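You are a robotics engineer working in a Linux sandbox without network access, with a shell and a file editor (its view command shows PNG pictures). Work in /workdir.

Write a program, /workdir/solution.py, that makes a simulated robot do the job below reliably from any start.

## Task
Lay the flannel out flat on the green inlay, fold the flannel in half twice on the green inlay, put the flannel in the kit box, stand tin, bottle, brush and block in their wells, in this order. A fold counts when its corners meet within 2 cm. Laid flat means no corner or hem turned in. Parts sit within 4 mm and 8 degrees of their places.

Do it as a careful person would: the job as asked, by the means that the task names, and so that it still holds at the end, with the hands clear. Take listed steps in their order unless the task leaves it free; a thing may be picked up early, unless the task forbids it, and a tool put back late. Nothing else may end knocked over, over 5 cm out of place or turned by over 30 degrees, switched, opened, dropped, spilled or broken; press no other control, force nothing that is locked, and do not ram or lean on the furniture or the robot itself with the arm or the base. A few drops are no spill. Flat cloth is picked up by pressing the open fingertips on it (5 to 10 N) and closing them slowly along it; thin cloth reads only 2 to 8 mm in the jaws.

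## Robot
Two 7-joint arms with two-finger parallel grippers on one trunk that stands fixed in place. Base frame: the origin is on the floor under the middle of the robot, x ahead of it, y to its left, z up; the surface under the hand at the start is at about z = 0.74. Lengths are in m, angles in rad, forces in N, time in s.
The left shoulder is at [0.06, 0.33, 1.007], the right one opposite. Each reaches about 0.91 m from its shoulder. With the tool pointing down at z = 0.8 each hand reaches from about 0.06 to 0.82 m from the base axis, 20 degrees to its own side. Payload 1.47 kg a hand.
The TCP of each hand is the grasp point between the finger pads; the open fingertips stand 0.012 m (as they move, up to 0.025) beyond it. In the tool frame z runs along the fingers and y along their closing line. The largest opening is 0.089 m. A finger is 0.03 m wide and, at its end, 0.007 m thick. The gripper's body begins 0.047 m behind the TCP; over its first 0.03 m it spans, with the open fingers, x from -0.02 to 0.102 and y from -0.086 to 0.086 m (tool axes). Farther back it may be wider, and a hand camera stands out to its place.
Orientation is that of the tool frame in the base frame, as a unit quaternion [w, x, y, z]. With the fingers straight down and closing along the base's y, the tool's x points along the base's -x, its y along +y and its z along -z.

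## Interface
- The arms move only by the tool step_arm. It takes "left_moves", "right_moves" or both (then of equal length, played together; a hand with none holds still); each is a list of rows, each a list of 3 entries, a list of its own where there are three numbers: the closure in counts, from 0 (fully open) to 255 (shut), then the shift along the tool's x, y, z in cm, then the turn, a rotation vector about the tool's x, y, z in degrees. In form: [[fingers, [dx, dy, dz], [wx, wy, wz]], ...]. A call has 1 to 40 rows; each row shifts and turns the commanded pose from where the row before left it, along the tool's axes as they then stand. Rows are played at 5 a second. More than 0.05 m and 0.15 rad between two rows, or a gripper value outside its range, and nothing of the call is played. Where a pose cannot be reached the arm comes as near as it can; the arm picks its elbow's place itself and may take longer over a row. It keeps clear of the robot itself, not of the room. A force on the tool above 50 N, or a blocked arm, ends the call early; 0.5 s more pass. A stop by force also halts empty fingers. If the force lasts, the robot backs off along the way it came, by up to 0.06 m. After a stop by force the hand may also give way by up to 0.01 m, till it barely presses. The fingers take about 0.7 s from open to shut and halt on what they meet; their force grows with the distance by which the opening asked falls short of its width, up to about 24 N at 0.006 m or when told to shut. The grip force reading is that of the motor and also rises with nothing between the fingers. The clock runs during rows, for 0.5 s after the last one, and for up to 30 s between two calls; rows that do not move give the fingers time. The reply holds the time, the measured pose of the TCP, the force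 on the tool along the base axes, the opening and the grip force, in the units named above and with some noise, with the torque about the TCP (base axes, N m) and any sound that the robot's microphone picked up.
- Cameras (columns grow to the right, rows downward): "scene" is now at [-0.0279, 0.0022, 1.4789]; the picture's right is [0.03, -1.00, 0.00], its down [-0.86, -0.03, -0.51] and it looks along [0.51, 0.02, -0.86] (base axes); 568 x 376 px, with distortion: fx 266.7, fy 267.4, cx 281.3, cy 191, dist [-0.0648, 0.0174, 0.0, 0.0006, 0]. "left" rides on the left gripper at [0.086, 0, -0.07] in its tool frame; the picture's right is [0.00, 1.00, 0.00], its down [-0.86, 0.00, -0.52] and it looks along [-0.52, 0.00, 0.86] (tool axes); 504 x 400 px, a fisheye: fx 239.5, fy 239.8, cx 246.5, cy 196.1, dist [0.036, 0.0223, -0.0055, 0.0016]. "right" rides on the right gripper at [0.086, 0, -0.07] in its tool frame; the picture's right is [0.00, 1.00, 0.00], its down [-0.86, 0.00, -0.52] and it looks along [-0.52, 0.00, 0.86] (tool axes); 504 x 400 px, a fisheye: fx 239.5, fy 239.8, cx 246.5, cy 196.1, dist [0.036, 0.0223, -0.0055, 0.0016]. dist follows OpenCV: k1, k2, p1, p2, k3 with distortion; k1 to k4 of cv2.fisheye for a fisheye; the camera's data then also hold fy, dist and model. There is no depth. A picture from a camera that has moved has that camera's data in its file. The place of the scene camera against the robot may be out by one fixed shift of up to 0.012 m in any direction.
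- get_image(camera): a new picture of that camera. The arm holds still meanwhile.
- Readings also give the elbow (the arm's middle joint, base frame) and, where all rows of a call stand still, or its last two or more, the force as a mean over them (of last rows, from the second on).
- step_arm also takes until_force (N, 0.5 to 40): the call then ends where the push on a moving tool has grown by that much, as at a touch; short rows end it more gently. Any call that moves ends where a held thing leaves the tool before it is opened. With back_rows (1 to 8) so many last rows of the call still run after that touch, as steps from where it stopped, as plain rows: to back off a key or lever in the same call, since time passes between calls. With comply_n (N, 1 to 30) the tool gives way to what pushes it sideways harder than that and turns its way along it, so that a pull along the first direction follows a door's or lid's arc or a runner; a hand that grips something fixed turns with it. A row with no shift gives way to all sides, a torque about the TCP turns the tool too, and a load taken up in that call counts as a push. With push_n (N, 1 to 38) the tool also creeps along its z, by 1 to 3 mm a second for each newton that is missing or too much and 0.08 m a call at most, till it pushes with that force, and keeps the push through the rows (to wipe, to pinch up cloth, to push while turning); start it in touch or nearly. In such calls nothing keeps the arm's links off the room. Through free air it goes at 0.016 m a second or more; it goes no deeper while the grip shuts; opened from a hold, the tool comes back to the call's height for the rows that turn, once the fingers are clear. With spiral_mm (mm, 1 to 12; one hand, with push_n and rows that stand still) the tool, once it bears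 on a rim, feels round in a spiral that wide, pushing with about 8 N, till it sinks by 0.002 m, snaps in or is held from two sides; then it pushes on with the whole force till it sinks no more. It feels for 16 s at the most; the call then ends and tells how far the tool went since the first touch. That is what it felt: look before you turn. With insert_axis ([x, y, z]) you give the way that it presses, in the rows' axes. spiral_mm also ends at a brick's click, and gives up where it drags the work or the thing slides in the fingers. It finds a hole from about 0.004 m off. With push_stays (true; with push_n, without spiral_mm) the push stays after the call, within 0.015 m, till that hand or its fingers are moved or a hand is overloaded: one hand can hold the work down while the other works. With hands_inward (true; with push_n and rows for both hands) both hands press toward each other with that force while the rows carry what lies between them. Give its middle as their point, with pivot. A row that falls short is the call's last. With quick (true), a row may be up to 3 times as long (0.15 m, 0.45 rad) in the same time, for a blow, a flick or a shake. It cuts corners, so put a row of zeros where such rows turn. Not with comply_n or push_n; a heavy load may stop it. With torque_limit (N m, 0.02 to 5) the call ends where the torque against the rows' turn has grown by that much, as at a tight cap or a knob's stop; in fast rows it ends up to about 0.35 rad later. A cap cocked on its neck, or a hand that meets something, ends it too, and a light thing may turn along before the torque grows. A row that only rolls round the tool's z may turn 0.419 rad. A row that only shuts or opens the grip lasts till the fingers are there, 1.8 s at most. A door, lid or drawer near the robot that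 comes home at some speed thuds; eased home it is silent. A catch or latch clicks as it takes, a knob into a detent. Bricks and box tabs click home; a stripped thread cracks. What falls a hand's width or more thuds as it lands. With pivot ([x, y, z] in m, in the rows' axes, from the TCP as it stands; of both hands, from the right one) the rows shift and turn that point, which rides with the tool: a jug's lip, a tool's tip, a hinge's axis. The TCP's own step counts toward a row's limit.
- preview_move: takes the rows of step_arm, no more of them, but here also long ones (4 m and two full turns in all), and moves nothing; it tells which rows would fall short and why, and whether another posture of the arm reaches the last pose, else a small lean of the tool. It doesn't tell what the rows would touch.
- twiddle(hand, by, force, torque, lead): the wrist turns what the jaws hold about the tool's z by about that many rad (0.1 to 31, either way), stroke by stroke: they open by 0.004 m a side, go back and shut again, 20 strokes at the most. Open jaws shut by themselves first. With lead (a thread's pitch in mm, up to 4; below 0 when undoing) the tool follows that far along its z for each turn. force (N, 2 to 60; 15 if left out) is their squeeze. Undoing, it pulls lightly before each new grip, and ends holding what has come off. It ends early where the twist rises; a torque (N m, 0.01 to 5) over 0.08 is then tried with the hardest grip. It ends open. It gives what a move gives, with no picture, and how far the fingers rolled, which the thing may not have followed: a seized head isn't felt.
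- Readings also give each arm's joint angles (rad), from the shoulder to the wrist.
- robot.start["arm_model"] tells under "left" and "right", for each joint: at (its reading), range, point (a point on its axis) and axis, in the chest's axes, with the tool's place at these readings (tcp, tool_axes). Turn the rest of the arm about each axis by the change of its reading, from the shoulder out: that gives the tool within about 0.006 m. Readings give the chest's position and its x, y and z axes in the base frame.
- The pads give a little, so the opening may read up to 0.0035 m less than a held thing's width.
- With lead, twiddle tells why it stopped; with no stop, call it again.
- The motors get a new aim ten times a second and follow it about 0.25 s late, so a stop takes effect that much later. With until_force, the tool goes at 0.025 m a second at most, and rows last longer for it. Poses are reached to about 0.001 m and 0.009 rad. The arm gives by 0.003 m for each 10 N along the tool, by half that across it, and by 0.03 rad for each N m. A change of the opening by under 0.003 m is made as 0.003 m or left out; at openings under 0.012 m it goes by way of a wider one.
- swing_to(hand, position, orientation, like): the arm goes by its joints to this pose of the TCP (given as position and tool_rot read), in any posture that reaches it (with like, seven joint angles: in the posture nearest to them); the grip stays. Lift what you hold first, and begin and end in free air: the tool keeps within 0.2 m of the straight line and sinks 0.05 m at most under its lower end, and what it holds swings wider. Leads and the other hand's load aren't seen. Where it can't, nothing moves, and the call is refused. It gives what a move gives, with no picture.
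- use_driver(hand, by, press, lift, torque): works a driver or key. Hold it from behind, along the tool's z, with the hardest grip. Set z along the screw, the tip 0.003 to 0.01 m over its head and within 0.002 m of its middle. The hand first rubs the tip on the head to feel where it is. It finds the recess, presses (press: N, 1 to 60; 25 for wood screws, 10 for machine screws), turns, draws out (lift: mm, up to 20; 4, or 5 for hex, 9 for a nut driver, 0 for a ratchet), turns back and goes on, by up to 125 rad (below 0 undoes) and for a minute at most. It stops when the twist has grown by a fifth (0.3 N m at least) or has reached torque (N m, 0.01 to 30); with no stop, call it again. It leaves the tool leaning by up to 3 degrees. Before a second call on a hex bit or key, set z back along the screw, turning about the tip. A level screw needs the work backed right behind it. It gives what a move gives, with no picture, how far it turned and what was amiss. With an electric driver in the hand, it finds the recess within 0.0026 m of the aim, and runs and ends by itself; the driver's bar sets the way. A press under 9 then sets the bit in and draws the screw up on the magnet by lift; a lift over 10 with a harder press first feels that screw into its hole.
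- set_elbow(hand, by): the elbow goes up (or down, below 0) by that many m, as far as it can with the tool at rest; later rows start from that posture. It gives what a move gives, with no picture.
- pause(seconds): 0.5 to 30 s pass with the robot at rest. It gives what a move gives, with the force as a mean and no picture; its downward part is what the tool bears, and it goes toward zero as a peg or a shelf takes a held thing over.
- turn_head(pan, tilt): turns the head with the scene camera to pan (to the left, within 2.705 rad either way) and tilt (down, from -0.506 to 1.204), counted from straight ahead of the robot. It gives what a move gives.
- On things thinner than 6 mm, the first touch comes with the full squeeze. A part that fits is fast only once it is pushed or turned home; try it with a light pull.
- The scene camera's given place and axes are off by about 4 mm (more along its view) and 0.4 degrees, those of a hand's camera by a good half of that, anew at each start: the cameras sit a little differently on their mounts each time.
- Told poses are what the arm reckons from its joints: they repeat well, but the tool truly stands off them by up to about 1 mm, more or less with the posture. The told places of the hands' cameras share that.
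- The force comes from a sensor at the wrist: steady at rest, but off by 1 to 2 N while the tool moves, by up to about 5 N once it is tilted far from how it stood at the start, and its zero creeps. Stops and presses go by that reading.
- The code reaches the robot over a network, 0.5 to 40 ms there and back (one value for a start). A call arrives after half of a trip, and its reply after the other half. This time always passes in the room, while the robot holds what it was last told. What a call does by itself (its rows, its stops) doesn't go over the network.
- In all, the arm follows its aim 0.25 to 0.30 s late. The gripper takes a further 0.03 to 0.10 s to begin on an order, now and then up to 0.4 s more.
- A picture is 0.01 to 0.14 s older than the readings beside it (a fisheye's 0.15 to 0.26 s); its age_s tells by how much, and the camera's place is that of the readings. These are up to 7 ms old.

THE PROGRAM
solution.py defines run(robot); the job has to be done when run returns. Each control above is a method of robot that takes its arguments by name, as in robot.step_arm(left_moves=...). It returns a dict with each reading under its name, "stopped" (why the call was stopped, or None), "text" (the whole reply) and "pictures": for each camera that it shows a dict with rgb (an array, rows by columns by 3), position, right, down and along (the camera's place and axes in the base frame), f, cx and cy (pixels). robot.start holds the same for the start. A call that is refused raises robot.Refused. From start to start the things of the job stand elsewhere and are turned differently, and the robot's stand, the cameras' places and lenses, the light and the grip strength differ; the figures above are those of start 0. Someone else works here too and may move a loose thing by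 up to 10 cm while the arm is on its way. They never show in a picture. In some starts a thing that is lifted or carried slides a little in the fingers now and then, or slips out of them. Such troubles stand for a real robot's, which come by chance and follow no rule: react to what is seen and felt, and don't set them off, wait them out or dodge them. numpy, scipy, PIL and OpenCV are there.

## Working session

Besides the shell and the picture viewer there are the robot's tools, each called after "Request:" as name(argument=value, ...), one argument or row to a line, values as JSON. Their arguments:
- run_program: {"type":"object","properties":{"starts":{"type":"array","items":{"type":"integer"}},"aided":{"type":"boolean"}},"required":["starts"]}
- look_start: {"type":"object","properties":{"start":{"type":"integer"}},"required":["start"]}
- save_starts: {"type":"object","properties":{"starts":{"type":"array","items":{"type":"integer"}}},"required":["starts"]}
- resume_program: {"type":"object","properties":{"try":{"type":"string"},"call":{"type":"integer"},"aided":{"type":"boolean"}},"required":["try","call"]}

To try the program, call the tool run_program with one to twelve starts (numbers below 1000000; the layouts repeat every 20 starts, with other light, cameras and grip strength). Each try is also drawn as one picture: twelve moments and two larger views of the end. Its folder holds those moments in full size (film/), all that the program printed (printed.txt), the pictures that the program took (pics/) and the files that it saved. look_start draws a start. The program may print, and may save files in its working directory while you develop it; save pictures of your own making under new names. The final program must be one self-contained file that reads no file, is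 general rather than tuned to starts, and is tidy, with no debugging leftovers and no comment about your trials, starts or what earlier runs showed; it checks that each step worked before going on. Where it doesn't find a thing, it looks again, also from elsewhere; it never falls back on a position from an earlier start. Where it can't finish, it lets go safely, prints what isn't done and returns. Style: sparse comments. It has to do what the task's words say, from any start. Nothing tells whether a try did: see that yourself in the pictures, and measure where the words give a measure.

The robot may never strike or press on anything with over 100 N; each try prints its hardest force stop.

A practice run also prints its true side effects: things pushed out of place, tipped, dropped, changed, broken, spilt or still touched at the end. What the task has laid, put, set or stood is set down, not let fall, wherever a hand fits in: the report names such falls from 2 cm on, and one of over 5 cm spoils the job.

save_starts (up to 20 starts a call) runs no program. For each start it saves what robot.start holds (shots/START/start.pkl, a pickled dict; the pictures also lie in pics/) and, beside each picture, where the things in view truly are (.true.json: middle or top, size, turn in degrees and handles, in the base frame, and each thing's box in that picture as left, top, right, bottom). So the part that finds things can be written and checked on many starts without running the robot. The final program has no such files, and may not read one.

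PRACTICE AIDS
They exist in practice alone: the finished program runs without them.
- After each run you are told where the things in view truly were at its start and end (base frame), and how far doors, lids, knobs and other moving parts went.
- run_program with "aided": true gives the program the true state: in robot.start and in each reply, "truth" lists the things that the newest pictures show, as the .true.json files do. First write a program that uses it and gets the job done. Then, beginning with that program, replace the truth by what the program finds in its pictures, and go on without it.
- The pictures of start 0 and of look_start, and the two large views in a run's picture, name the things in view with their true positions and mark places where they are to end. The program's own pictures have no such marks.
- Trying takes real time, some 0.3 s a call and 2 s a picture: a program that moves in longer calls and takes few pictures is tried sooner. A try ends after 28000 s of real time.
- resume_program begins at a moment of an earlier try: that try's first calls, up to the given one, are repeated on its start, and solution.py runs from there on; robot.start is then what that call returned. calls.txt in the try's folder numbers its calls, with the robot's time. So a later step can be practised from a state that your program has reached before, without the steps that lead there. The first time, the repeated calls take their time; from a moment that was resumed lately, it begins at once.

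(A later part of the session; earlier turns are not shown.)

```bash
cd /workdir; cat src/85_flannel.py
```

```text
CORNER = 0.024
HOOK = 0.0115
EDGE = 0.02
APART = 15.0
# Ways of the fingertips while they lay hanging cloth down: distance along the table, and height.
LAY_FOLD = [(-0.24, 0.175), (-0.24, 0.15), (-0.14, 0.115), (-0.07, 0.07), (-0.025, 0.033), (0.0, 0.008)]
LAY_IN_BOX = [(-0.115, 0.095), (-0.055, 0.06), (-0.025, 0.035), (-0.005, 0.014)]
FLIPS = [(0, 0), (0, 180), (180, 0), (180, 180)]


def fold_path(mid, angle, roll, scale=1.0):
    """The path that lays two hanging halves down with their fold at a place."""
    return [(mid + u * toward(angle - 90), scale * z, angle, roll * ramp(u, -0.2, -0.025)) for u, z in LAY_FOLD]


def ridge(a, b):
    """Pairs of spots to pinch just within two hems, each pair a little deeper."""
    return [(a - inset * unit(a - b), b + inset * unit(a - b)) for inset in (0.013, 0.018, 0.024)]


class Flannel:
    """Lays the flannel flat, folds it twice and puts it in the box."""

    def __init__(self, scene):
        self.scene, self.table, self.rig = scene, scene.table, scene.rig
        self.hands = Pincers(scene)
        self.home = self.work_place()
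        self.let_go_at, self.thick = [], []

    def work_place(self):
        """The middle of the flat flannel: as near to the right hand as the things beside the inlay allow."""
        edge = np.array([(x, -SIDE / 2, self.table.z + 0.02) for x in np.linspace(-0.17, 0.19, 19)])
        for dy in np.arange(-0.03, 0.0701, 0.01):
            home = self.table.mid + (np.clip(0.47 - self.table.mid[0], -0.06, -0.01), dy)
            if self.scene.distance(edge + at(home, 0)).min() > 0.055:
                break
        return home

    def see(self, hand, xy, height=0.42, thickness=0.003):
        """The silhouette from straight above a place, and whether all of it shows."""
        for heading in (0, -90 * SIDES[hand], 90 * SIDES[hand]):
            cam = self.table.view(hand, xy - 0.1 * height * toward(heading), height, heading, 10.0, 0.04)
            if cam:
                mask, known = cloth_plan(self.table, cam, thickness)
                if mask.sum() * self.table.grid.cell ** 2 < 0.002:
                    break
                return Shape(self.table.grid, mask), not (grow(mask, 2) & ~known).any()
        return None, False

    def overview(self, xy=None, height=0.42, thickness=0.003):
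        """The whole silhouette, looked for in other places too if it isn't at the expected one."""
        spots = [self.home if xy is None else xy, self.table.mid + (0, 0.15), self.scene.box.mid, self.table.mid]
        for spot in spots:
            for _ in range(3):
                hand = 'left' if spot[1] > self.table.low[1] + 0.08 else 'right'
                self.table.park(*set(HANDS) - {hand})
                shape, whole = self.see(hand, spot, height, thickness)
                if shape is None:
                    break
                if whole and norm(shape.mid - spot) < 0.25 * height:
                    return shape
                spot, height = shape.mid, 0.46
            if shape:
                return shape
        raise Trouble('the flannel is not to be seen')

    def closer(self, shape, hand, tip):
        """The silhouette and a tip of it as a hovering hand sees them; no tip if it has gone."""
        mask, known = cloth_plan(self.table, self.table.look(hand))
        near = known & (np.linalg.norm(self.table.grid.xy - tip, axis=-1) < 0.09)
        if not (mask & near).any():
            return shape, None
        shape = Shape(self.table.grid, largest(np.where(near, mask, shape.mask)))
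        for places, reach in (([place for place, _, _ in shape.tips(155)], 0.03), (shape.line, 0.02)):
            seen = min(places, key=lambda place: norm(place - tip), default=tip + 1)
            if norm(seen - tip) < reach:
                return shape, seen
        return shape, None

    def unmoved(self, shape, poses, thickness=0.003):
        """Whether the hovering hands see the flannel where it was."""
        for hand, (p, _) in poses.items():
            mask, known = cloth_plan(self.table, self.table.look(hand), thickness)
            near = known & (np.linalg.norm(self.table.grid.xy - p[:2], axis=-1) < 0.11)
            if shrink((mask ^ shape.mask) & near, 2).sum() * self.table.grid.cell ** 2 > 0.00015:
                return False
        return True

    def pinch_tips(self, shape, tips, offsets, headings, share, **options):
        """Pinch the flannel at some offsets from its tips, as seen from close by."""
        def poses(deeper):
            spots = {h: shape.pinch_near(tips[h] + offsets[h], across(toward(headings[h])), PINCH, share) for h in tips}
            return {h: self.hands.pose(h, xy + deeper * unit(shape.mid - xy), 0.004, headings[h]) for h, xy in spots.items()}

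        tips = dict(tips)
        if not self.hands.hover(poses(0.0)):
            return False
        for hand in tips:
            shape, tips[hand] = self.closer(shape, hand, tips[hand])
            if tips[hand] is None:
                return False
        return self.hands.pinch([poses(deeper) for deeper in (0.0, 0.005, 0.011, 0.018)], 8, **options)

    def is_thin(self, hand):
        return self.rig.width(hand) < TWO_LAYERS

    def draw_out(self, shape, tips):
        """Hang the flannel from the first thin tip that the left hand can take and draw it out across the inlay."""
        hands, way = self.hands, toward(58)
        start = self.home + (-0.12, -0.16)
        for (tip, inward, _), skew, flip in itertools.product(tips, (0, 20, -20), (0, 180)):
            heading = bearing(-inward) + flip + skew
            try:
                pinch = {'left': hands.pose('left', tip + 0.02 * inward, 0.004, heading)}
                stages = [hands.raised(pinch, 0.2)] + [
                    {'left': hands.pose('left', start + u * way, z, 58 + flip + skew)}
                    for u, z in ((0.0, 0.445), (0.13, 0.36), (0.39, 0.045), (0.45, 0.011))]
            except Unreachable:
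                continue
            if abs(wrap(heading - self.rig.azimuth('left', tip))) < 160 and hands.feasible(stages, pinch):
                taken = self.is_thin if len(self.thick) < 2 else None
                if not self.pinch_tips(shape, {'left': tip}, {'left': 0.0}, {'left': heading}, 0.62, taken=taken):
                    self.thick.append(tip)
                    return False
                self.thick = []
                return hands.go(stages, 0.04)
        return False

    def over_edge(self, end, drop, width):
        """Paths that let hanging cloth down before the table and draw it over the edge, which unrolls its corners."""
        edge, paths = self.table.low[0] - EDGE, []
        for shift in (0.0, -0.04, -0.08, 0.04):
            def place(x):
                return np.array([x, end[1] + shift * np.clip((end[0] - x) / (end[0] - edge), 0, 1)])

            flank = np.array([at(place(x) - (0, width / 2), self.table.z + 0.01) for x in np.linspace(edge, end[0], 20)])
            if shift > 0 or self.scene.distance(flank).min() > 0.015:
                stations = [(edge - 0.04, drop + 0.06, 1), (edge - 0.04, drop - 0.05, 1), (edge + 0.35 * drop, 0.55 * drop, 0.7),
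                            (min(edge + drop, end[0] - 0.06), 0.25 * drop, 0.3), (end[0] - 0.028, 0.028, 0), (end[0], 0.006, 0)]
                paths += [[(place(x), z, 90, roll * share) for x, z, share in stations] for roll in (10, 28)]
        return paths

    def paths(self, end, side, drop=0.29, width=SIDE):
        """Paths that lay hanging cloth out to an end, ahead (side 1) or toward the robot, the best first."""
        shoulder = self.rig.chain['right'].point[0]
        farthest = shoulder[0] + np.sqrt(0.79 ** 2 - (end[1] - 0.13 - shoulder[1]) ** 2)
        run = np.array([np.clip(end[0] - side * (drop + 0.14), 0.24, farthest) - end[0], 0.0])
        way = [(1.0, drop + 0.075), (0.98, drop + 0.02), (0.55, drop - 0.055), (0.3, 0.42 * drop), (0.08, 0.022), (0.0, 0.005)]
        flat = [[(end + share * u * run, z, 90, 0.0) for u, z in way] for share in (1.0, 0.85)]
        return self.over_edge(end, drop, width) + flat if side > 0 else flat

    def hang_and_lay(self, paths, widest):
        """Lift what both hands hold, take up the slack between them and lay it out."""
        hands, rig = self.hands, self.rig
        hold = Hold(hands.poses())
        span = hold.span - 0.01
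        widest = max(widest, hold.span)
        path = hands.choose(paths, widest=widest)[0]
        hold.span = span
        if path is None or not hands.go(hands.hoist(hold, path), 0.04, rest=2):
            return False
        before, hold.span = norm(rig.place('left') - rig.place('right')), widest
        rig.move(hands.ways(hands.along(hold, path[:1])), 0.02, until_force=2.0)
        hold.span = span + norm(rig.place('left') - rig.place('right')) - before - 0.002
        if not hands.holding() or not hands.go(hands.along(hold, path)):
            return False
        self.let_go_at = [rig.place(h)[:2] for h in HANDS]
        return True

    def spread_end(self, side):
        middle = np.clip(0.46 + 0.08 * side, self.table.mid[0] - 0.055, self.table.mid[0] + 0.05)
        return np.array([middle + side * 0.113, self.home[1]])

    def spread(self, shape, tips, inward, headings, side):
        """Hang the flannel from the ends of a hem, lay it out and smooth those corners outward."""
        hands = self.hands
        taken = self.is_thin if shape.area < 0.55 * SIDE ** 2 else None
        if not self.pinch_tips(shape, tips, {h: CORNER * inward[h] for h in HANDS}, headings, 0.5, staying=inward, taken=taken):
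            return False
        if not self.hang_and_lay(self.paths(self.spread_end(side), side), SIDE - 0.02):
            return False
        hands.press(HANDS, [0] + OPENING, 5, {h: 0.5 * unit((-side, -SIDES[h])) for h in HANDS})
        hands.rise(HANDS)
        return True

    def likely_corners(self, shape):
        """The tips of a heap, first those that are near and look right-angled at any scale."""
        def cost(tip):
            misfit = sum(abs(shape.cover(tip[0], radius) - 0.24) for radius in (0.03, 0.06, 0.09))
            held = any(norm(tip[0] - spot) < 0.12 for spot in self.let_go_at)
            return misfit + 0.5 * tip[0][0] + 0.2 * held + sum(norm(tip[0] - spot) < 0.07 for spot in self.thick)

        return sorted(shape.tips(), key=cost)

    def shoulders(self, shape, held):
        """Places on the hems that run from the far tip of a drawn-out flannel, short of where they turn into its flanks."""
        reach = np.linalg.norm(shape.line - held, axis=1)
        far = shape.line[np.argmax(reach)]
        aside = (shape.line - held) @ across(unit(far - held))
        usable = (np.linalg.norm(shape.line - far, axis=1) > 0.11) & (reach > reach.max() - 0.15)
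        found = []
        for side in (1, -1):
            score = np.where(usable & (side * aside > 0), side * aside + 0.45 * reach, 0)
            shoulder = shape.line[np.argmax(score)]
            if score.any():
                found.append((side * aside[np.argmax(score)], shape.nearest(shoulder + 0.008 * unit(far - shoulder))))
        return [place for _, place in sorted(found, key=lambda pair: -pair[0])]

    def open_heap(self, shape):
        """Draw the flannel out by a corner, take a hem across from it, and spread it between the two."""
        hands = self.hands
        tips = self.likely_corners(shape)
        for last in (False, True):
            if not self.draw_out(shape, tips):
                return False
            held = self.rig.place('left')[:2]
            views = (self.table.view('right', held + offset, 0.34, -45, 0.0, 0.04) for offset in ((-0.11, -0.33), (-0.1, -0.38)))
            cam = next(filter(None, views), None)
            mask = cloth_plan(self.table, cam)[0] if cam else None
            if cam is None or mask.sum() < 500:
                return False
            shape = Shape(self.table.grid, mask)
            tips = sorted(shape.tips(150), key=lambda tip: -norm(tip[0] - held))
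            if last or not tips or norm(tips[0][0] - held) > 0.32:
                break
            hands.release(['left'], 0.02 * toward(58))
            self.table.park('right')
        end = np.array([np.clip(0.57, self.table.mid[0] + 0.07, self.table.mid[0] + 0.17), self.home[1] + 0.03])
        paths = self.paths(end, 1, 0.31, 0.37)
        for tip in self.shoulders(shape, held):
            heading = self.second_heading(tip, paths)
            if heading is not None and self.pinch_tips(shape, {'right': tip}, {'right': 0.0}, {'right': heading}, 0.55):
                if self.hang_and_lay(paths, 0.35):
                    hands.release(HANDS, (0.02, 0.0))
                    return True
                break
        return False

    def second_heading(self, tip, paths):
        """How the right hand can pinch a tip, so that both hands can then lay the flannel out."""
        hands, options = self.hands, {}
        for heading in bearing(self.rig.place('left')[:2] - tip) + np.array([0, 180]):
            try:
                options[heading] = {'left': hands.poses()['left'], 'right': hands.pose('right', tip, 0.004, heading)}
            except Unreachable:
                pass
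        path, k = hands.choose(paths, options.values(), widest=0.35)
        return path and list(options)[k]

    def hems(self, shape, quad):
        """Pairs of tips that look like the two ends of one hem, the likeliest first."""
        corners = [(shape.nearest(corner), unit(quad.mid - corner), 90 + 2500 * gap) for corner, gap in zip(quad.corners, quad.gaps)]
        tips = shape.tips(130) if shape.area < 0.75 * SIDE ** 2 else []
        tips += [corner for corner in corners if all(norm(corner[0] - tip[0]) > 0.03 for tip in tips)]
        found = []
        for a, b in itertools.combinations(tips, 2):
            length, bulge = norm(a[0] - b[0]), shape.bulge(a[0], b[0])
            held = sum(norm(end[0] - spot) < 0.07 for end in (a, b) for spot in self.let_go_at)
            if 0.23 < length < 0.335 and bulge < 0.04 and (held < 2 or shape.area > 0.8 * SIDE ** 2):
                cost = 8 * abs(length - SIDE + 0.004) + 6 * bulge + (abs(a[2] - 92) + abs(b[2] - 92)) / 200 + 0.2 * held
                found.append((cost, a, b))
        return [(a, b) for _, a, b in sorted(found, key=lambda hem: hem[0])]

    def plan_spread(self, shape, hems, sides=(1, -1)):
        """The first hem that the hands can take and lay out to one of some sides, as the arguments of spread."""
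        hands = self.hands
        for ends in hems:
            for a, b in sorted((ends, ends[::-1]), key=lambda pair: pair[1][0][1] - pair[0][0][1]):
                e = unit(a[0] - b[0])
                side = 1 if across(e) @ (shape.mid - a[0]) > 0 else -1
                if side not in sides or abs(wrap(bearing(e) - 90)) > 115:
                    continue
                tips, inward, options = {'left': a[0], 'right': b[0]}, {}, []
                for hand, (_, _, angle) in zip(HANDS, (a, b)):
< truncated lines 275-352 >
...    for hand, by in itertools.product(HANDS if start[1] > self.home[1] else HANDS[::-1], (90, -90)):
            try:
                down = {hand: hands.pose(hand, start, 0.003, bearing(out) + by, 2 * out)}
            except Unreachable:
                continue
            p, R = down[hand]
            self.table.park(*set(HANDS) - {hand})
            if abs(wrap(bearing(out) + by - self.rig.azimuth(hand, start))) < 150 and hands.feasible(
                    [{hand: (p + at(0.035 * out, 0), R, 0.08)}], down):
                if hands.hover(down, 0.014) and self.unmoved(shape, down):
                    self.rig.move(hands.ways([down]), 0.03)
                    hands.wipe(hand, out)
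                return

    def wipe_corners(self, shape, places):
        """Wipe the corners at some places, each for as long as it helps."""
        quad = Quad(shape)
        for place in places:
            for _ in range(3):
                before = quad.gaps[quad.corner_at(place)]
                self.wipe_open(shape, quad, quad.corner_at(place))
                shape = self.overview()
                quad = Quad(shape)
                if not 0.008 < quad.gaps[quad.corner_at(place)] < before - 0.003:
                    break
        return shape

    def suspects(self, quad):
        """The corners that seem to be turned in, or whose hem does, the worst first."""
        lack = quad.gaps + 0.7 * np.maximum(SIDE - 0.011 - np.minimum(quad.sides, np.roll(quad.sides, 1)), 0)
        return [quad.corners[k] for k in np.argsort(-lack) if lack[k] > 0.0085]

    def turn_over(self, shape, place):
        """Lay the flannel on its other face, where what was turned under at a corner can be wiped open."""
        quad = Quad(shape)
        k = quad.corner_at(place)
        for hem in sorted((k, k - 1), key=lambda i: -abs(quad.middles[i][0] - quad.mid[0])):
            a, b = sorted((shape.nearest(0.27 * quad.corners[(hem + i) % 4] + 0.73 * quad.corners[(hem + j) % 4])
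                           for i, j in ((0, -1), (1, 2))), key=lambda end: -end[1])
            side = -1 if across(a - b) @ (quad.mid - a) > 0 else 1
            end = self.spread_end(-side) + (side * 0.226, 0)
            if self.drape(shape, ridge(a, b), self.paths(end, side, 0.21), (0.02 * side, 0)):
                self.let_go_at = [self.rig.place(h)[:2] for h in HANDS]
                shape = self.overview()
                quad = Quad(shape)
                trailing = np.argsort(side * quad.corners[:, 0])[:2]
                blunt = [i for i in trailing if quad.gaps[i] > 0.008]
                return self.wipe_corners(shape, quad.corners[blunt or trailing])
            shape = self.overview()
            if not self.is_open(shape):
                break
        return shape

    def fetch(self, shape):
        """Bring the flannel back onto the inlay."""
        hands, grid = self.hands, self.table.grid
        hand = 'left' if shape.mid[1] > self.table.low[1] + 0.1 else 'right'
        inside = np.minimum(ndimage.distance_transform_edt(shape.mask) * grid.cell, 0.03)[shape.mask]
        spots = grid.xy[shape.mask]
        level = np.minimum(self.scene.distance(np.c_[spots, np.full(len(spots), self.table.z + Box.RIM)]), 0.022)
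        spot = spots[np.argmax(inside + level - 0.02 * np.linalg.norm(spots - shape.mid, axis=1))]
        for heading in self.rig.azimuth(hand, spot) + np.array([0, 60, -60, 120, -120]):
            over, down, high = ({hand: hands.pose(hand, spot, z, heading)} for z in (0.034, 0.021, 0.2))
            if hands.feasible([hands.raised(over, 0.05), high], over) and hands.hover(over):
                self.rig.move(hands.ways([over]), 0.03)
                self.rig.move(hands.ways([down, hands.raised(down, -0.02)]), 0.005, until_force=4)
                hands.pinch([{hand: hands.poses()[hand]}] * 2, 8)
                hands.go([high])
                return

    def is_open(self, shape):
        quad = Quad(shape)
        on_inlay = all(self.table.on_inlay(corner, -0.008) for corner in quad.corners)
        return on_inlay and shape.area > 0.7 * SIDE ** 2 and quad.sides.min() > 0.215 and quad.blunt < 0.06

    def is_flat(self, shape, leeway=1.0):
        quad = Quad(shape)
        misfits = np.abs(quad.sides - SIDE).max(), quad.blunt, quad.stray, np.ptp(quad.diagonals)
        return np.all(np.less(misfits, leeway * np.array([0.014, 0.009, 0.012, 0.02])))

    def smooth(self, shape):
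        """Wipe open what is turned in on top, and pull out the pleats."""
        if Quad(shape).blunt < HOOK:
            shape = self.stretch(shape)
        quad = Quad(shape)
        if shape.area > 0.82 * SIDE ** 2 and quad.blunt > 0.0085:
            shape = self.wipe_corners(shape, quad.corners[quad.gaps > max(0.0085, 0.6 * quad.blunt)])
            if Quad(shape).blunt < min(HOOK, quad.blunt - 0.003):
                shape = self.stretch(shape)
        return shape

    def flatten(self, shape):
        """Work the flannel until it lies flat and square; gives its silhouette."""
        spreads = remedies = 0
        for _ in range(20):
            try:
                plan = None
                if self.is_open(shape):
                    shape = self.smooth(shape)
                    if self.is_open(shape) and self.is_flat(shape, 1 + 0.08 * remedies):
                        return shape
                    remedies += 1
                if self.is_open(shape) and shape.area > 0.82 * SIDE ** 2:
                    quad, spreads = Quad(shape), 0
                    sound = [(a, b) for a, b in self.hems(shape, quad) if max(a[2], b[2]) < 118 and norm(a[0] - b[0]) > 0.28]
                    plan = remedies % 2 and self.plan_spread(shape, sound, [1])
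                    if not plan:
                        shape = self.turn_over(shape, (self.suspects(quad) or quad.corners)[0])
                if not plan and shape.area > (0.42, 0.6, 9)[spreads] * SIDE ** 2:
                    plan = self.plan_spread(shape, self.hems(shape, Quad(shape)))
                spreads = spreads + 1 if plan else 0
                if plan:
                    done = self.spread(shape, *plan)
                elif self.table.on_inlay(shape.mid, 0.04):
                    done = self.open_heap(shape)
                else:
                    done = self.fetch(shape)
            except Unreachable:
                done = False
            if not done:
                self.hands.abandon(self.home)
            shape = self.overview()
        raise Trouble('the flannel does not lie flat')

    def drape(self, shape, spots, paths, onward, double=False):
        """Pinch a ridge up between two spots, lay the flannel along one of some paths, and let it go."""
        hands, e, options = self.hands, unit(np.subtract(*spots[0])), []
        apart = APART if double else 0.0
        for flips in [(0, 180)] if double else FLIPS:
            try:
                options.append([{h: hands.pose(h, xy, 0.003, bearing(e) + flip, -SIDES[h] * apart * e)
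                                 for h, xy, flip in zip(HANDS, ends, flips)} for ends in spots])
            except Unreachable:
                pass
        path, k = hands.choose(paths, [tries[0] for tries in options], apart)
        if path is None:
            return False
        ready = hands.hover(options[k][0], WIDE if double else PINCH) and self.unmoved(shape, options[k][0])
        if ready and (hands.gather(options[k]) if double else hands.pinch(options[k], 9)):
            hold, path = Hold(hands.poses(), apart), hands.choose(paths, apart=apart)[0]
            if path and hands.go(hands.hoist(hold, path), 0.03, rest=2) and hands.go(hands.along(hold, path), 0.028):
                hands.release(HANDS, onward)
                return True
        hands.abandon(self.home)
        return False

    def fold_once(self, shape):
        quad = Quad(shape)
        k = quad.facing(toward(88))
        ends = quad.middles[[k, k - 2]] + 0.004 * across(unit(quad.middles[k] - quad.mid))
        mid, onward = self.home + (0.01, 0) + 0.06 * toward(-65), toward(-65)
        self.drape(shape, ridge(*ends), [fold_path(mid, 25, 15)], 0.02 * onward)
        return self.overview(mid - 0.06 * onward, 0.42, 0.005)

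    def fold_twice(self, shape):
        quad = Quad(shape)
        k = min(np.argsort(quad.sides)[2:], key=lambda side: -quad.middles[side] @ toward(115))
        e = across(unit(quad.middles[k - 1] - quad.middles[k - 3]))
        e *= np.sign(e @ toward(115))
        hem, fold = (quad.middles[i] + 0.002 * across(e) for i in (k, k - 2))
        spots = [(hem - inset * e, fold + 0.013 * e) for inset in (0.015, 0.01)]
        mid = np.array([max(0.52, self.table.low[0] + 0.17), self.home[1] - 0.05])
        if self.drape(shape, spots, [fold_path(mid, 90, roll, 0.92) for roll in (30, 22, 12, 0)], (0.02, 0), True):
            self.pat(mid + (0.029, 0), toward(90))
        return self.overview(mid - (0.055, 0), 0.26, 0.006)

    def astride(self, mid, e, z):
        """Poses of both hands near the two ends of a line across the folded flannel."""
        return {h: self.hands.pose(h, mid + SIDES[h] * 0.066 * e, z, bearing(SIDES[h] * e), -SIDES[h] * APART * e) for h in HANDS}

    def pat(self, fold, e):
        """Smooth a standing fold down with the shut fingers."""
        hands = self.hands
        stages = [hands.raised(self.astride(fold + u * across(e), e, 0.004), z, 0.0)
                  for u, z in ((0.035, 0.06), (0.03, 0.022), (0.012, 0.012), (0.004, 0.003))]
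        if hands.feasible(stages, margin=-0.006):
            self.rig.move(hands.ways(stages[:1]), 0.03)
            self.rig.move(hands.ways(stages[1:]), 0.012, rest=1)
            hands.lift(HANDS, 0.07)

    def is_folded(self, shape, times):
        """Whether the silhouette is about that of a flannel folded so many times."""
        quad = Quad(shape)
        short, long = np.sort(quad.sides).reshape(2, 2)
        if times == 2:
            return short[0] > 0.135 and long[1] < 0.19 and shape.area > 0.2 * SIDE ** 2
        over = np.r_[2 * (short - SIDE / 2), long - SIDE]
        return over.min() > -0.025 and over.max() < 0.03 and quad.blunt < 0.016 and quad.stray < 0.014

    def loose_corner(self, quad):
        return int(np.argmax(quad.outward @ toward(135)))

    def stagger(self, shape):
        """How far layers of the twice folded flannel stick out, where 1 is the most with corners that meet."""
        quad = Quad(shape)
        k = self.loose_corner(quad)
        return max(quad.gaps[k] / 0.0072, (quad.sides[[k - 1, k]].max() - SIDE / 2) / 0.0115)

    def square_up(self, shape):
        """Close the jaws across the four loose corners, which draws the layers together."""
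        hands, quad = self.hands, Quad(shape)
        k = self.loose_corner(quad)
        poses = {'left': hands.pose('left', quad.corners[k] - 0.016 * quad.outward[k], 0.005, bearing(-quad.outward[k]))}
        if hands.fits(poses) and hands.hover(poses, SQUARING[0]) and self.unmoved(shape, poses, 0.006):
            hands.descend(poses, SQUARING[0])
            hands.press(['left'], SQUARING, 4)
            hands.lift(['left'], 0.06)
        return self.overview(shape.mid, 0.26, 0.006)

    def fold(self, shape):
        shape = self.fold_once(shape)
        for _ in range(3):
            if self.is_folded(shape, 1):
                shape = self.fold_twice(shape)
        for enough in (0.45, 0.7, 0.9):
            if self.is_folded(shape, 2) and self.stagger(shape) > enough:
                shape = self.square_up(shape)
        return shape

    def way_to_box(self, hold, start, before=(), pinch=None):
        """Stages that carry the hanging flannel to the box, stages that slide it in over the near rim, and their direction."""
        hands, box = self.hands, self.scene.box
        bay, angles = box.world(Box.BAY), wrap(box.yaw - 85, 90) + 85 + np.array([0, 5, -5, 10, -10])
        margins = [0.006] if pinch else [0.002, -0.006]
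        for margin, angle, height, sway, roll in itertools.product(margins, angles, (0.17, 0.22), (0, 10, 18), (0, 15, 30)):
            onward = toward(angle - 90)
            lifted, over = (start, height, hold.angle, roll), (bay + LAY_IN_BOX[0][0] * onward, height, angle, roll)
            try:
                carry = [*before, hands.pair(hold, *lifted), *hands.glide(hold, lifted, over, sway)]
                lay = [hands.pair(hold, bay + u * onward, z, angle, roll * share, sway)
                       for (u, z), share in zip(LAY_IN_BOX, (1.0, 0.6, 0.3, 0.0))]
            except Unreachable:
                continue
            if hands.feasible(carry + lay, pinch, margin):
                return carry, lay, onward
        raise Unreachable('the box is out of reach')

    def into_box(self, shape):
        """Gather the folded flannel next to its fold, lay it in the box and smooth the gather out."""
        hands, quad = self.hands, Quad(shape)
        k = quad.facing(toward(0))
        e = unit(quad.corners[(k + 1) % 4] - quad.corners[k])
        back = across(e)
        poses = self.astride(quad.middles[k] + 0.05 * back, e, 0.006)

        def way(hold, pinch=None):
            return self.way_to_box(hold, hold.mid + 0.04 * back, [hands.pair(hold, hold.mid + 0.02 * back, 0.09, hold.angle)], pinch)

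        way(Hold(poses, APART), poses)
        if not (hands.hover(poses, WIDE) and self.unmoved(shape, poses, 0.008) and hands.gather([poses])):
            return
        hold = Hold(hands.poses(), APART)
        hold.span -= 0.002
        carry, lay, onward = way(hold)
        while hands.go(carry, 0.04):
            if not self.scene.box_moved():
                if hands.go(lay, 0.02, until_force=12):
                    hands.press(HANDS, LOOSENING, 6, {h: -onward for h in HANDS})
                    hands.lift(HANDS, 0.08)
                break
            now = Hold(hands.poses())
            hold.angle = now.angle
            carry, lay, onward = self.way_to_box(hold, now.mid)

    def is_in_box(self, shape):
        reach = np.percentile(np.abs(self.scene.box.local(shape.line) - Box.BAY), 96, axis=0)
        return np.all(reach < Box.BAY_HALF + 0.002) and Quad(shape).sides.max() < 0.19 and shape.area > 0.15 * SIDE ** 2

    def put_away(self):
        shape = self.overview()
        for leeway in (1.0, 1.0, 1.1, 1.2, 1.3, 1.5, 2.0):
            shape = self.fold(self.flatten(shape))
            for _ in range(3 * (self.stagger(shape) < leeway)):
                if self.table.on_inlay(shape.mid, 0.06) and self.is_folded(shape, 2):
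                    self.scene.find_box()
                    try:
                        self.into_box(shape)
                    finally:
                        self.hands.abandon(self.home)
                    shape = self.overview(self.scene.box.world(Box.BAY), 0.3, 0.012)
                    if self.is_in_box(shape):
                        return
        raise Trouble('the flannel is not folded in the box')
```

```bash
cd /workdir; sed -n 272,356p src/85_flannel.py; cat src/80_pincers.py
```

```text
                    continue
                tips, inward, options = {'left': a[0], 'right': b[0]}, {}, []
                for hand, (_, _, angle) in zip(HANDS, (a, b)):
                    slant = np.radians(np.clip(angle, 50, 90) / 2)
                    inward[hand] = side * across(e) * np.sin(slant) - SIDES[hand] * e * np.cos(slant)
                for skew, flips in itertools.product((0, 20, -20), FLIPS):
                    headings = {h: bearing(-inward[h]) + flip + skew * (h == 'right') for h, flip in zip(HANDS, flips)}
                    try:
                        wide, shut = ({h: hands.pose(h, tips[h] + depth * inward[h], 0.004, headings[h]) for h in HANDS}
                                      for depth in (CORNER, CORNER + PINCH / 2))
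                    except Unreachable:
                        continue
                    if max(abs(wrap(headings[h] - self.rig.azimuth(h, tips[h]))) for h in HANDS) < 160 and hands.fits(wide):
                        options.append((headings, shut))
                path, k = hands.choose(self.paths(self.spread_end(side), side), [shut for _, shut in options], widest=SIDE - 0.02)
                if path:
                    return tips, inward, options[k][0], side
        return None

    def pull(self, shape, spots, slide):
        """Press the flannel at two spots and slide the fingers apart; tells whether the hands could."""
        hands = self.hands
        orders = sorted((spots, spots[::-1]), key=lambda ends: ends[1][1] - ends[0][1])
        for apart, turns, ends in itertools.product((0, 12, 22), itertools.product((90, -90, 0, 180), repeat=2), orders):
            e = unit(ends[0] - ends[1])
            if e[1] < -0.3:
                continue
            try:
                down, out, off = ({h: hands.pose(h, xy + SIDES[h] * by * e, 0.003, bearing(e) + twist, apart * toward(-90 * SIDES[h]))
                                   for h, xy, twist in zip(HANDS, ends, turns)} for by in (0, slide, slide + 0.012))
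            except Unreachable:
                continue
            if hands.feasible([out, hands.raised(off, 0.02), hands.raised(off, 0.09)], down):
                if hands.hover(down, 0.0) and self.unmoved(shape, down):
                    self.rig.move(hands.ways([down]), 0.03)
                    self.rig.move(hands.ways([down] * 3 + [out] * 3), 0.003, push_n=5)
                    hands.rise(HANDS, {h: 0.012 * SIDES[h] * e for h in HANDS})
                return True
        return False

    def slack_lines(self, shape):
        """Lines along which the flannel falls short, as (how much, spots at the ends), in the order to pull them."""
        quad = Quad(shape)
        tips = np.array([shape.nearest(corner) for corner in quad.corners])
        corners = tips - 0.026 * quad.outward
        middles = np.array([shape.nearest(middle) for middle in quad.middles])
        lines = [(SIDE - quad.sides[k], corners[[k, k - 3]]) for k in range(4)]
        for a, b in (middles[::2], middles[1::2]):
            lines.append((SIDE - 0.002 - norm(a - b), np.array([a + 0.02 * unit(b - a), b + 0.02 * unit(a - b)])))
        lines = sorted((line for line in lines if line[0] > 0.0095), key=lambda line: -line[0])
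        spans = np.linalg.norm(tips[:2] - tips[2:], axis=1)
        if np.ptp(spans) > 0.007:
            k = np.argmin(spans)
            ends = np.where(quad.gaps[:, None] < 0.009, tips - 0.014 * quad.outward, corners)[k::2]
            lines.append((max(1.1 * (quad.diagonals[1 - k] - quad.diagonals[k]) - 0.007, 0.001), ends))
        return lines

    def stretch(self, shape):
        """Pull out pleats and slant, along each line for as long as that helps."""
        def same(a, b):
            return min(norm(a - b), norm(a - b[::-1])) < 0.09

        done = []
        for _ in range(8):
            lines = [line for line in self.slack_lines(shape) if not any(same(line[1], spots) for spots in done)]
            if not lines or not self.is_open(shape) or Quad(shape).blunt > HOOK + 0.002:
                break
            lack, spots = lines[0]
            if any(self.pull(shape, spots + inward * (shape.mid - spots.mean(0)), lack / 2 + 0.004) for inward in (0, 0.35)):
                shape = self.overview()
            if any(same(spots, ends) and left > 0.65 * lack for left, ends in self.slack_lines(shape)):
                done.append(spots)
                if lack > 0.025 or len(done) > 1:
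                    break
        return shape

    def wipe_open(self, shape, quad, k):
        """Pin the flannel with one finger while the other one wipes a turned-in corner outward."""
        hands, out = self.hands, quad.outward[k]
        start = quad.corners[k] - (0.022 + 2 * max(quad.gaps[k], 0.012)) * out
        for hand, by in itertools.product(HANDS if start[1] > self.home[1] else HANDS[::-1], (90, -90)):
            try:
                down = {hand: hands.pose(hand, start, 0.003, bearing(out) + by, 2 * out)}
            except Unreachable:
                continue
TIP = 0.025
PINCH, WIDE = 0.04, 0.062
ONE_LAYER, TWO_LAYERS = 0.0012, 0.0031
CLOSING = [PINCH, PINCH, PINCH, 0.031, 0.022, 0.0135, 0, 0]
OPENING = [0, 0, 0.014, 0.022, 0.03, 0.038, 0.046, 0.046]
LOOSENING = [0] * 7 + [*np.linspace(0.014, 0.08, 9), 0.08, 0.08]
SQUARING = [0.048, 0.048, *np.linspace(0.048, 0.02, 9), 0.02]


def low_edge(R):
    """Where along their width leaning fingertips bear on the table."""
    return -0.015 * float(np.clip(12 * R[2, 0], -1, 1))


class Hold:
    """Two pinches on the flannel, and how the hands stand to the line from the right one to the left one."""

    def __init__(self, poses, apart=0.0):
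        self.apart = apart
        self.edge = {h: low_edge(R) for h, (_, R) in poses.items()}
        left, right = ((poses[h][0] + poses[h][1] @ (self.edge[h], 0, TIP))[:2] for h in HANDS)
        self.mid, self.angle, self.span = (left + right) / 2, bearing(left - right), norm(left - right)
        self.turn = {h: aim_of(R)[0] - self.angle for h, (_, R) in poses.items()}


class Pincers:
    """Pinches cloth up, carries it and lets it go, with one hand or both."""

    def __init__(self, scene):
        self.scene, self.table, self.rig = scene, scene.table, scene.rig

    def pose(self, hand, xy, z, heading, lean=(0.0, 0.0), edge=None):
        """The tool pose with the fingertips at a height over a place; near the table both are equally high."""
        def place(R):
            x = low_edge(R) if edge is None else edge
            return at(xy, self.table.z + z + 0.015 * abs(R[2, 0]) + x * R[2, 0]) - R @ (x, 0, TIP)

        if z < 0.02:
            try:
                return self.rig.reach(hand, place, heading, lean, toward(heading))
            except Unreachable:
                pass
        p, R = self.rig.reach(hand, place, heading, lean)
        if z < 0.005 and abs(R[2, 1]) > 0.11:
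            raise Unreachable
        return p, R

    def pair(self, hold, mid, z, angle, roll=0.0, sway=0.0):
        """Both hands' poses in a hold, their wrists leaning ahead by roll and to the left by sway."""
        e = toward(angle)
        return {h: self.pose(h, mid + SIDES[h] * e * hold.span / 2, z, angle + hold.turn[h],
                             roll * across(e) - (SIDES[h] * hold.apart + sway) * e, hold.edge[h]) for h in HANDS}

    def glide(self, hold, start, end, sway=0.0):
        """Stages between two stations (middle, height, angle, roll) of a hold."""
        steps = end[0] - start[0], end[1] - start[1], wrap(end[2] - start[2]), end[3] - start[3]
        n = int(max(norm(steps[0]) / 0.1, abs(steps[1]) / 0.12, abs(steps[2]) / 11)) + 1
        return [self.pair(hold, *(old + u * step for old, step in zip(start, steps)), sway) for u in np.arange(1, n + 1) / n]

    def hoist(self, hold, path):
        """Stages that lift the cloth and take it to the first station of a path."""
        up = (hold.mid, 0.17, hold.angle, 0.0)
        return [self.pair(hold, hold.mid, 0.09, hold.angle), self.pair(hold, *up), *self.glide(hold, up, path[0])]

    def along(self, hold, path):
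        return [self.pair(hold, *station) for station in path]

    def choose(self, paths, pinches=(None,), apart=0.0, widest=None):
        """The first path that the hands can follow from one of some pinches (None: the present one), and its number."""
        margins = [0.006] if any(pinches) else [0.002, -0.006]
        for margin, path, (k, pinch) in itertools.product(margins, paths, enumerate(pinches)):
            hold = Hold(pinch or self.poses(), apart)
            try:
                stages = self.hoist(hold, path) + self.along(hold, path)
                if widest:
                    hold.span = widest
                    stages[-len(path):] = self.along(hold, path)
            except Unreachable:
                continue
            if self.feasible(stages, pinch, margin):
                return path, k
        return None, None

    def poses(self):
        return {h: (self.rig.place(h), self.rig.axes(h)) for h in HANDS}

    def raised(self, poses, height, opening=None):
        return {h: (p + UP * height, R, opening) for h, (p, R) in poses.items()}

    def ways(self, stages):
        return {h: [stage[h] for stage in stages] for h in stages[0]}

    def clearance(self, hand, q, opening):
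        points, radii = self.rig.balls(hand, q, opening)
        return np.min(self.scene.distance(points[2:]) - radii[2:])

    def feasible(self, stages, start=None, margin=0.006):
        """Whether the arms can go through the stages, from where they are or from some poses."""
        if start and not self.fits(start):
            return False
        q = {h: self.rig.joints(h) for h in HANDS}
        q.update({h: self.rig.posture(h, *pose) for h, pose in (start or {}).items()})
        if any(joints is None for joints in q.values()):
            return False
        state = start and {h: (*pose, PINCH) for h, pose in {**self.poses(), **start}.items()}
        poses = self.rig.route(self.ways(stages), start=state)
        return self.rig.rehearse(poses, q, self.clearance)[0] > margin

    def holding(self, hands=HANDS):
        return all(self.rig.opening[h] == 0 and self.rig.width(h) > 0.0007 for h in hands)

    def go(self, stages, step=0.035, **options):
        """Carry the cloth through the stages; tells whether it is still held at their end."""
        if not self.feasible(stages, margin=-0.009):
            return False
        stopped = self.rig.move(self.ways(stages), step, 0.1, **options)
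        return not stopped and self.rig.arrived(self.ways(stages)) and self.holding(stages[0])

    def hover(self, poses, opening=PINCH):
        ways = self.ways([self.raised(poses, 0.09, opening)])
        if self.rig.fly(ways, drift=0.3):
            return True
        if len(poses) == 2:
            self.table.park()
            return all(self.rig.fly({h: ways[h]}, drift=0.3) for h in ('right', 'left'))
        return False

    def fits(self, poses):
        """Whether the open fingers stand clear of the box and the things."""
        fingers = finger_balls(PINCH)
        return all(np.min(self.scene.distance(p + fingers[:, :3] @ R.T) - fingers[:, 3]) > 0.012 for p, R in poses.values())

    def press(self, hands, openings, force, staying=None):
        """Keep the fingertips on the table with a force while the jaws move.

        A hand with a direction in staying goes that way by as much as each of its fingers closes.
        """
        moves = {}
        for hand in hands:
            way = self.rig.axes(hand).T @ at((staying or {}).get(hand, (0, 0)), 0) * 100
            widths = np.maximum(np.r_[self.rig.opening[hand], openings], 0.003)
            shifts = [way * (old - new) / 2 + 100 * UP * (fingertip(old) - fingertip(new)) for old, new in zip(widths, widths[1:])]
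            moves[hand + '_moves'] = [[counts(w), shift.tolist(), [0, 0, 0]] for w, shift in zip(openings, shifts)]
            self.rig.opening[hand] = openings[-1]
        self.rig.call('step_arm', push_n=force, **moves)

    def wipe(self, hand, out):
        """Press and open the jaws, so that one finger stays while the other one slides outward."""
        side = np.sign(self.rig.axes(hand)[:2, 1] @ out)
        widths = np.r_[0.014, 0.014, np.linspace(0.014, 0.08, 9), 0.08]
        rows = [[counts(new), [0, 50 * side * (new - old), 100 * (fingertip(old) - fingertip(new))], [0, 0, 0]]
                for old, new in zip(widths, widths[1:])]
        self.rig.opening[hand] = widths[-1]
        self.rig.call('step_arm', push_n=6, **{hand + '_moves': rows})
        self.lift([hand], 0.09)

    def lift(self, hands, height, **options):
        self.rig.move({h: [(self.rig.place(h) + UP * height, None)] for h in hands}, **options)

    def rise(self, hands, aside=None):
        """Lift the hands off cloth that they pressed, and open them wide if it clings."""
        rig = self.rig
        ways = {h: [(rig.place(h) + at((aside or {}).get(h, (0, 0)), 0.02), None)] for h in hands}
        if aside and rig.move(ways, 0.012, until_force=9):
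            rig.grip({h: 0.06 for h in hands}, rest=3)
        self.lift(hands, 0.08)

    def descend(self, poses, opening):
        self.rig.move(self.ways([self.raised(poses, 0.03, opening), self.raised(poses, fingertip(opening) - TIP)]), 0.03)

    def gather(self, tries):
        """Push all layers up into a tall ridge, and shut the jaws on it once they are off the table."""
        for poses in tries:
            self.descend(poses, WIDE)
            self.press(HANDS, [WIDE, WIDE, *np.linspace(WIDE, 0.024, 6)], 10)
            self.lift(HANDS, 0.008, rest=1)
            now = self.poses()
            self.rig.move(self.ways([self.raised(now, 0.0, 0.0)] + [self.raised(now, 0.03)] * 2))
            if min(map(self.rig.width, HANDS)) > 0.0022:
                return True
            self.unpinch(HANDS, widths=LOOSENING)
        return False

    def pinch(self, tries, force, taken=None, staying=None):
        """Pinch at one set of poses after the other, until each hand holds cloth and passes the test taken."""
        todo = list(tries[0])
        for poses in tries:
            poses = {h: poses[h] for h in todo}
            self.descend(poses, PINCH)
            self.press(todo, CLOSING, force, staying)
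            self.lift(todo, 0.04, rest=3)
            todo = [h for h in todo if self.rig.width(h) < ONE_LAYER or (taken and not taken(h))]
            if not todo:
                return True
            self.unpinch([h for h in todo if self.holding([h])], staying)
        return False

    def unpinch(self, hands, staying=None, widths=OPENING):
        """Put a pinch back and smooth it out."""
        if hands:
            self.lift(hands, self.table.z + TIP + 0.006 - min(self.rig.place(h)[2] for h in hands), step=0.012)
            self.press(hands, widths, 6, staying)
            self.lift(hands, 0.03)

    def release(self, hands=HANDS, onward=(0.0, 0.0)):
        """Open a little and lift the hands away."""
        self.rig.move({h: [(None, None, 0.022), (None, None), (self.rig.place(h) + at(onward, 0.03), None),
                           (self.rig.place(h) + at(onward, 0.1), None)] for h in hands})

    def abandon(self, home):
        """Bring whatever is still held back over the inlay, lower it and let go."""
        rig, z = self.rig, self.table.z
        hands = [h for h in HANDS if self.holding([h])]
        for hand in HANDS:
            if hand not in hands and rig.place(hand)[2] < z + 0.1:
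                self.release([hand])
        if not hands:
            return

        def middle():
            return np.mean([rig.place(h) for h in hands], 0)

        def is_down():
            return middle()[2] < z + 0.12 and self.table.on_inlay(middle())

        try:
            if len(hands) == 2:
                hold = Hold(self.poses(), 15.0 * (norm(rig.place('left') - rig.place('right')) < 0.2))
                high = (hold.mid, 0.3, hold.angle, 0)
                path = [(home + (x, -0.03), height, 90, 0) for x, height in ((-0.14, 0.3), (-0.14, 0.16), (0.0, 0.09), (0.1, 0.015))]
                self.go([self.pair(hold, hold.mid, 0.02, hold.angle)] if is_down() else [
                    self.pair(hold, *high), *self.glide(hold, high, path[0]), *self.along(hold, path)])
            else:
                hand, p = hands[0], middle()
                self.table.park(*set(HANDS) - {hand})
                heading, side = aim_of(rig.axes(hand))[0], np.array([0, SIDES[hand]])
                spots = [(p, 0.02)] if is_down() else [(p, 0.42), (home - 0.1 * side, 0.42), (home + 0.1 * side, 0.03)]
                self.go([{hand: self.pose(hand, xy[:2], height, heading)} for xy, height in spots])
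        except Unreachable:
            pass
        if not is_down():
            shifts = [at(xy, z + height) - middle() for xy, height in ((middle(), 0.33), (home, 0.33), (home + (0.05, 0), 0.06))]
            rig.move({h: [(rig.place(h) + shift, None) for shift in shifts] for h in hands}, 0.03)
        self.release(hands)
```

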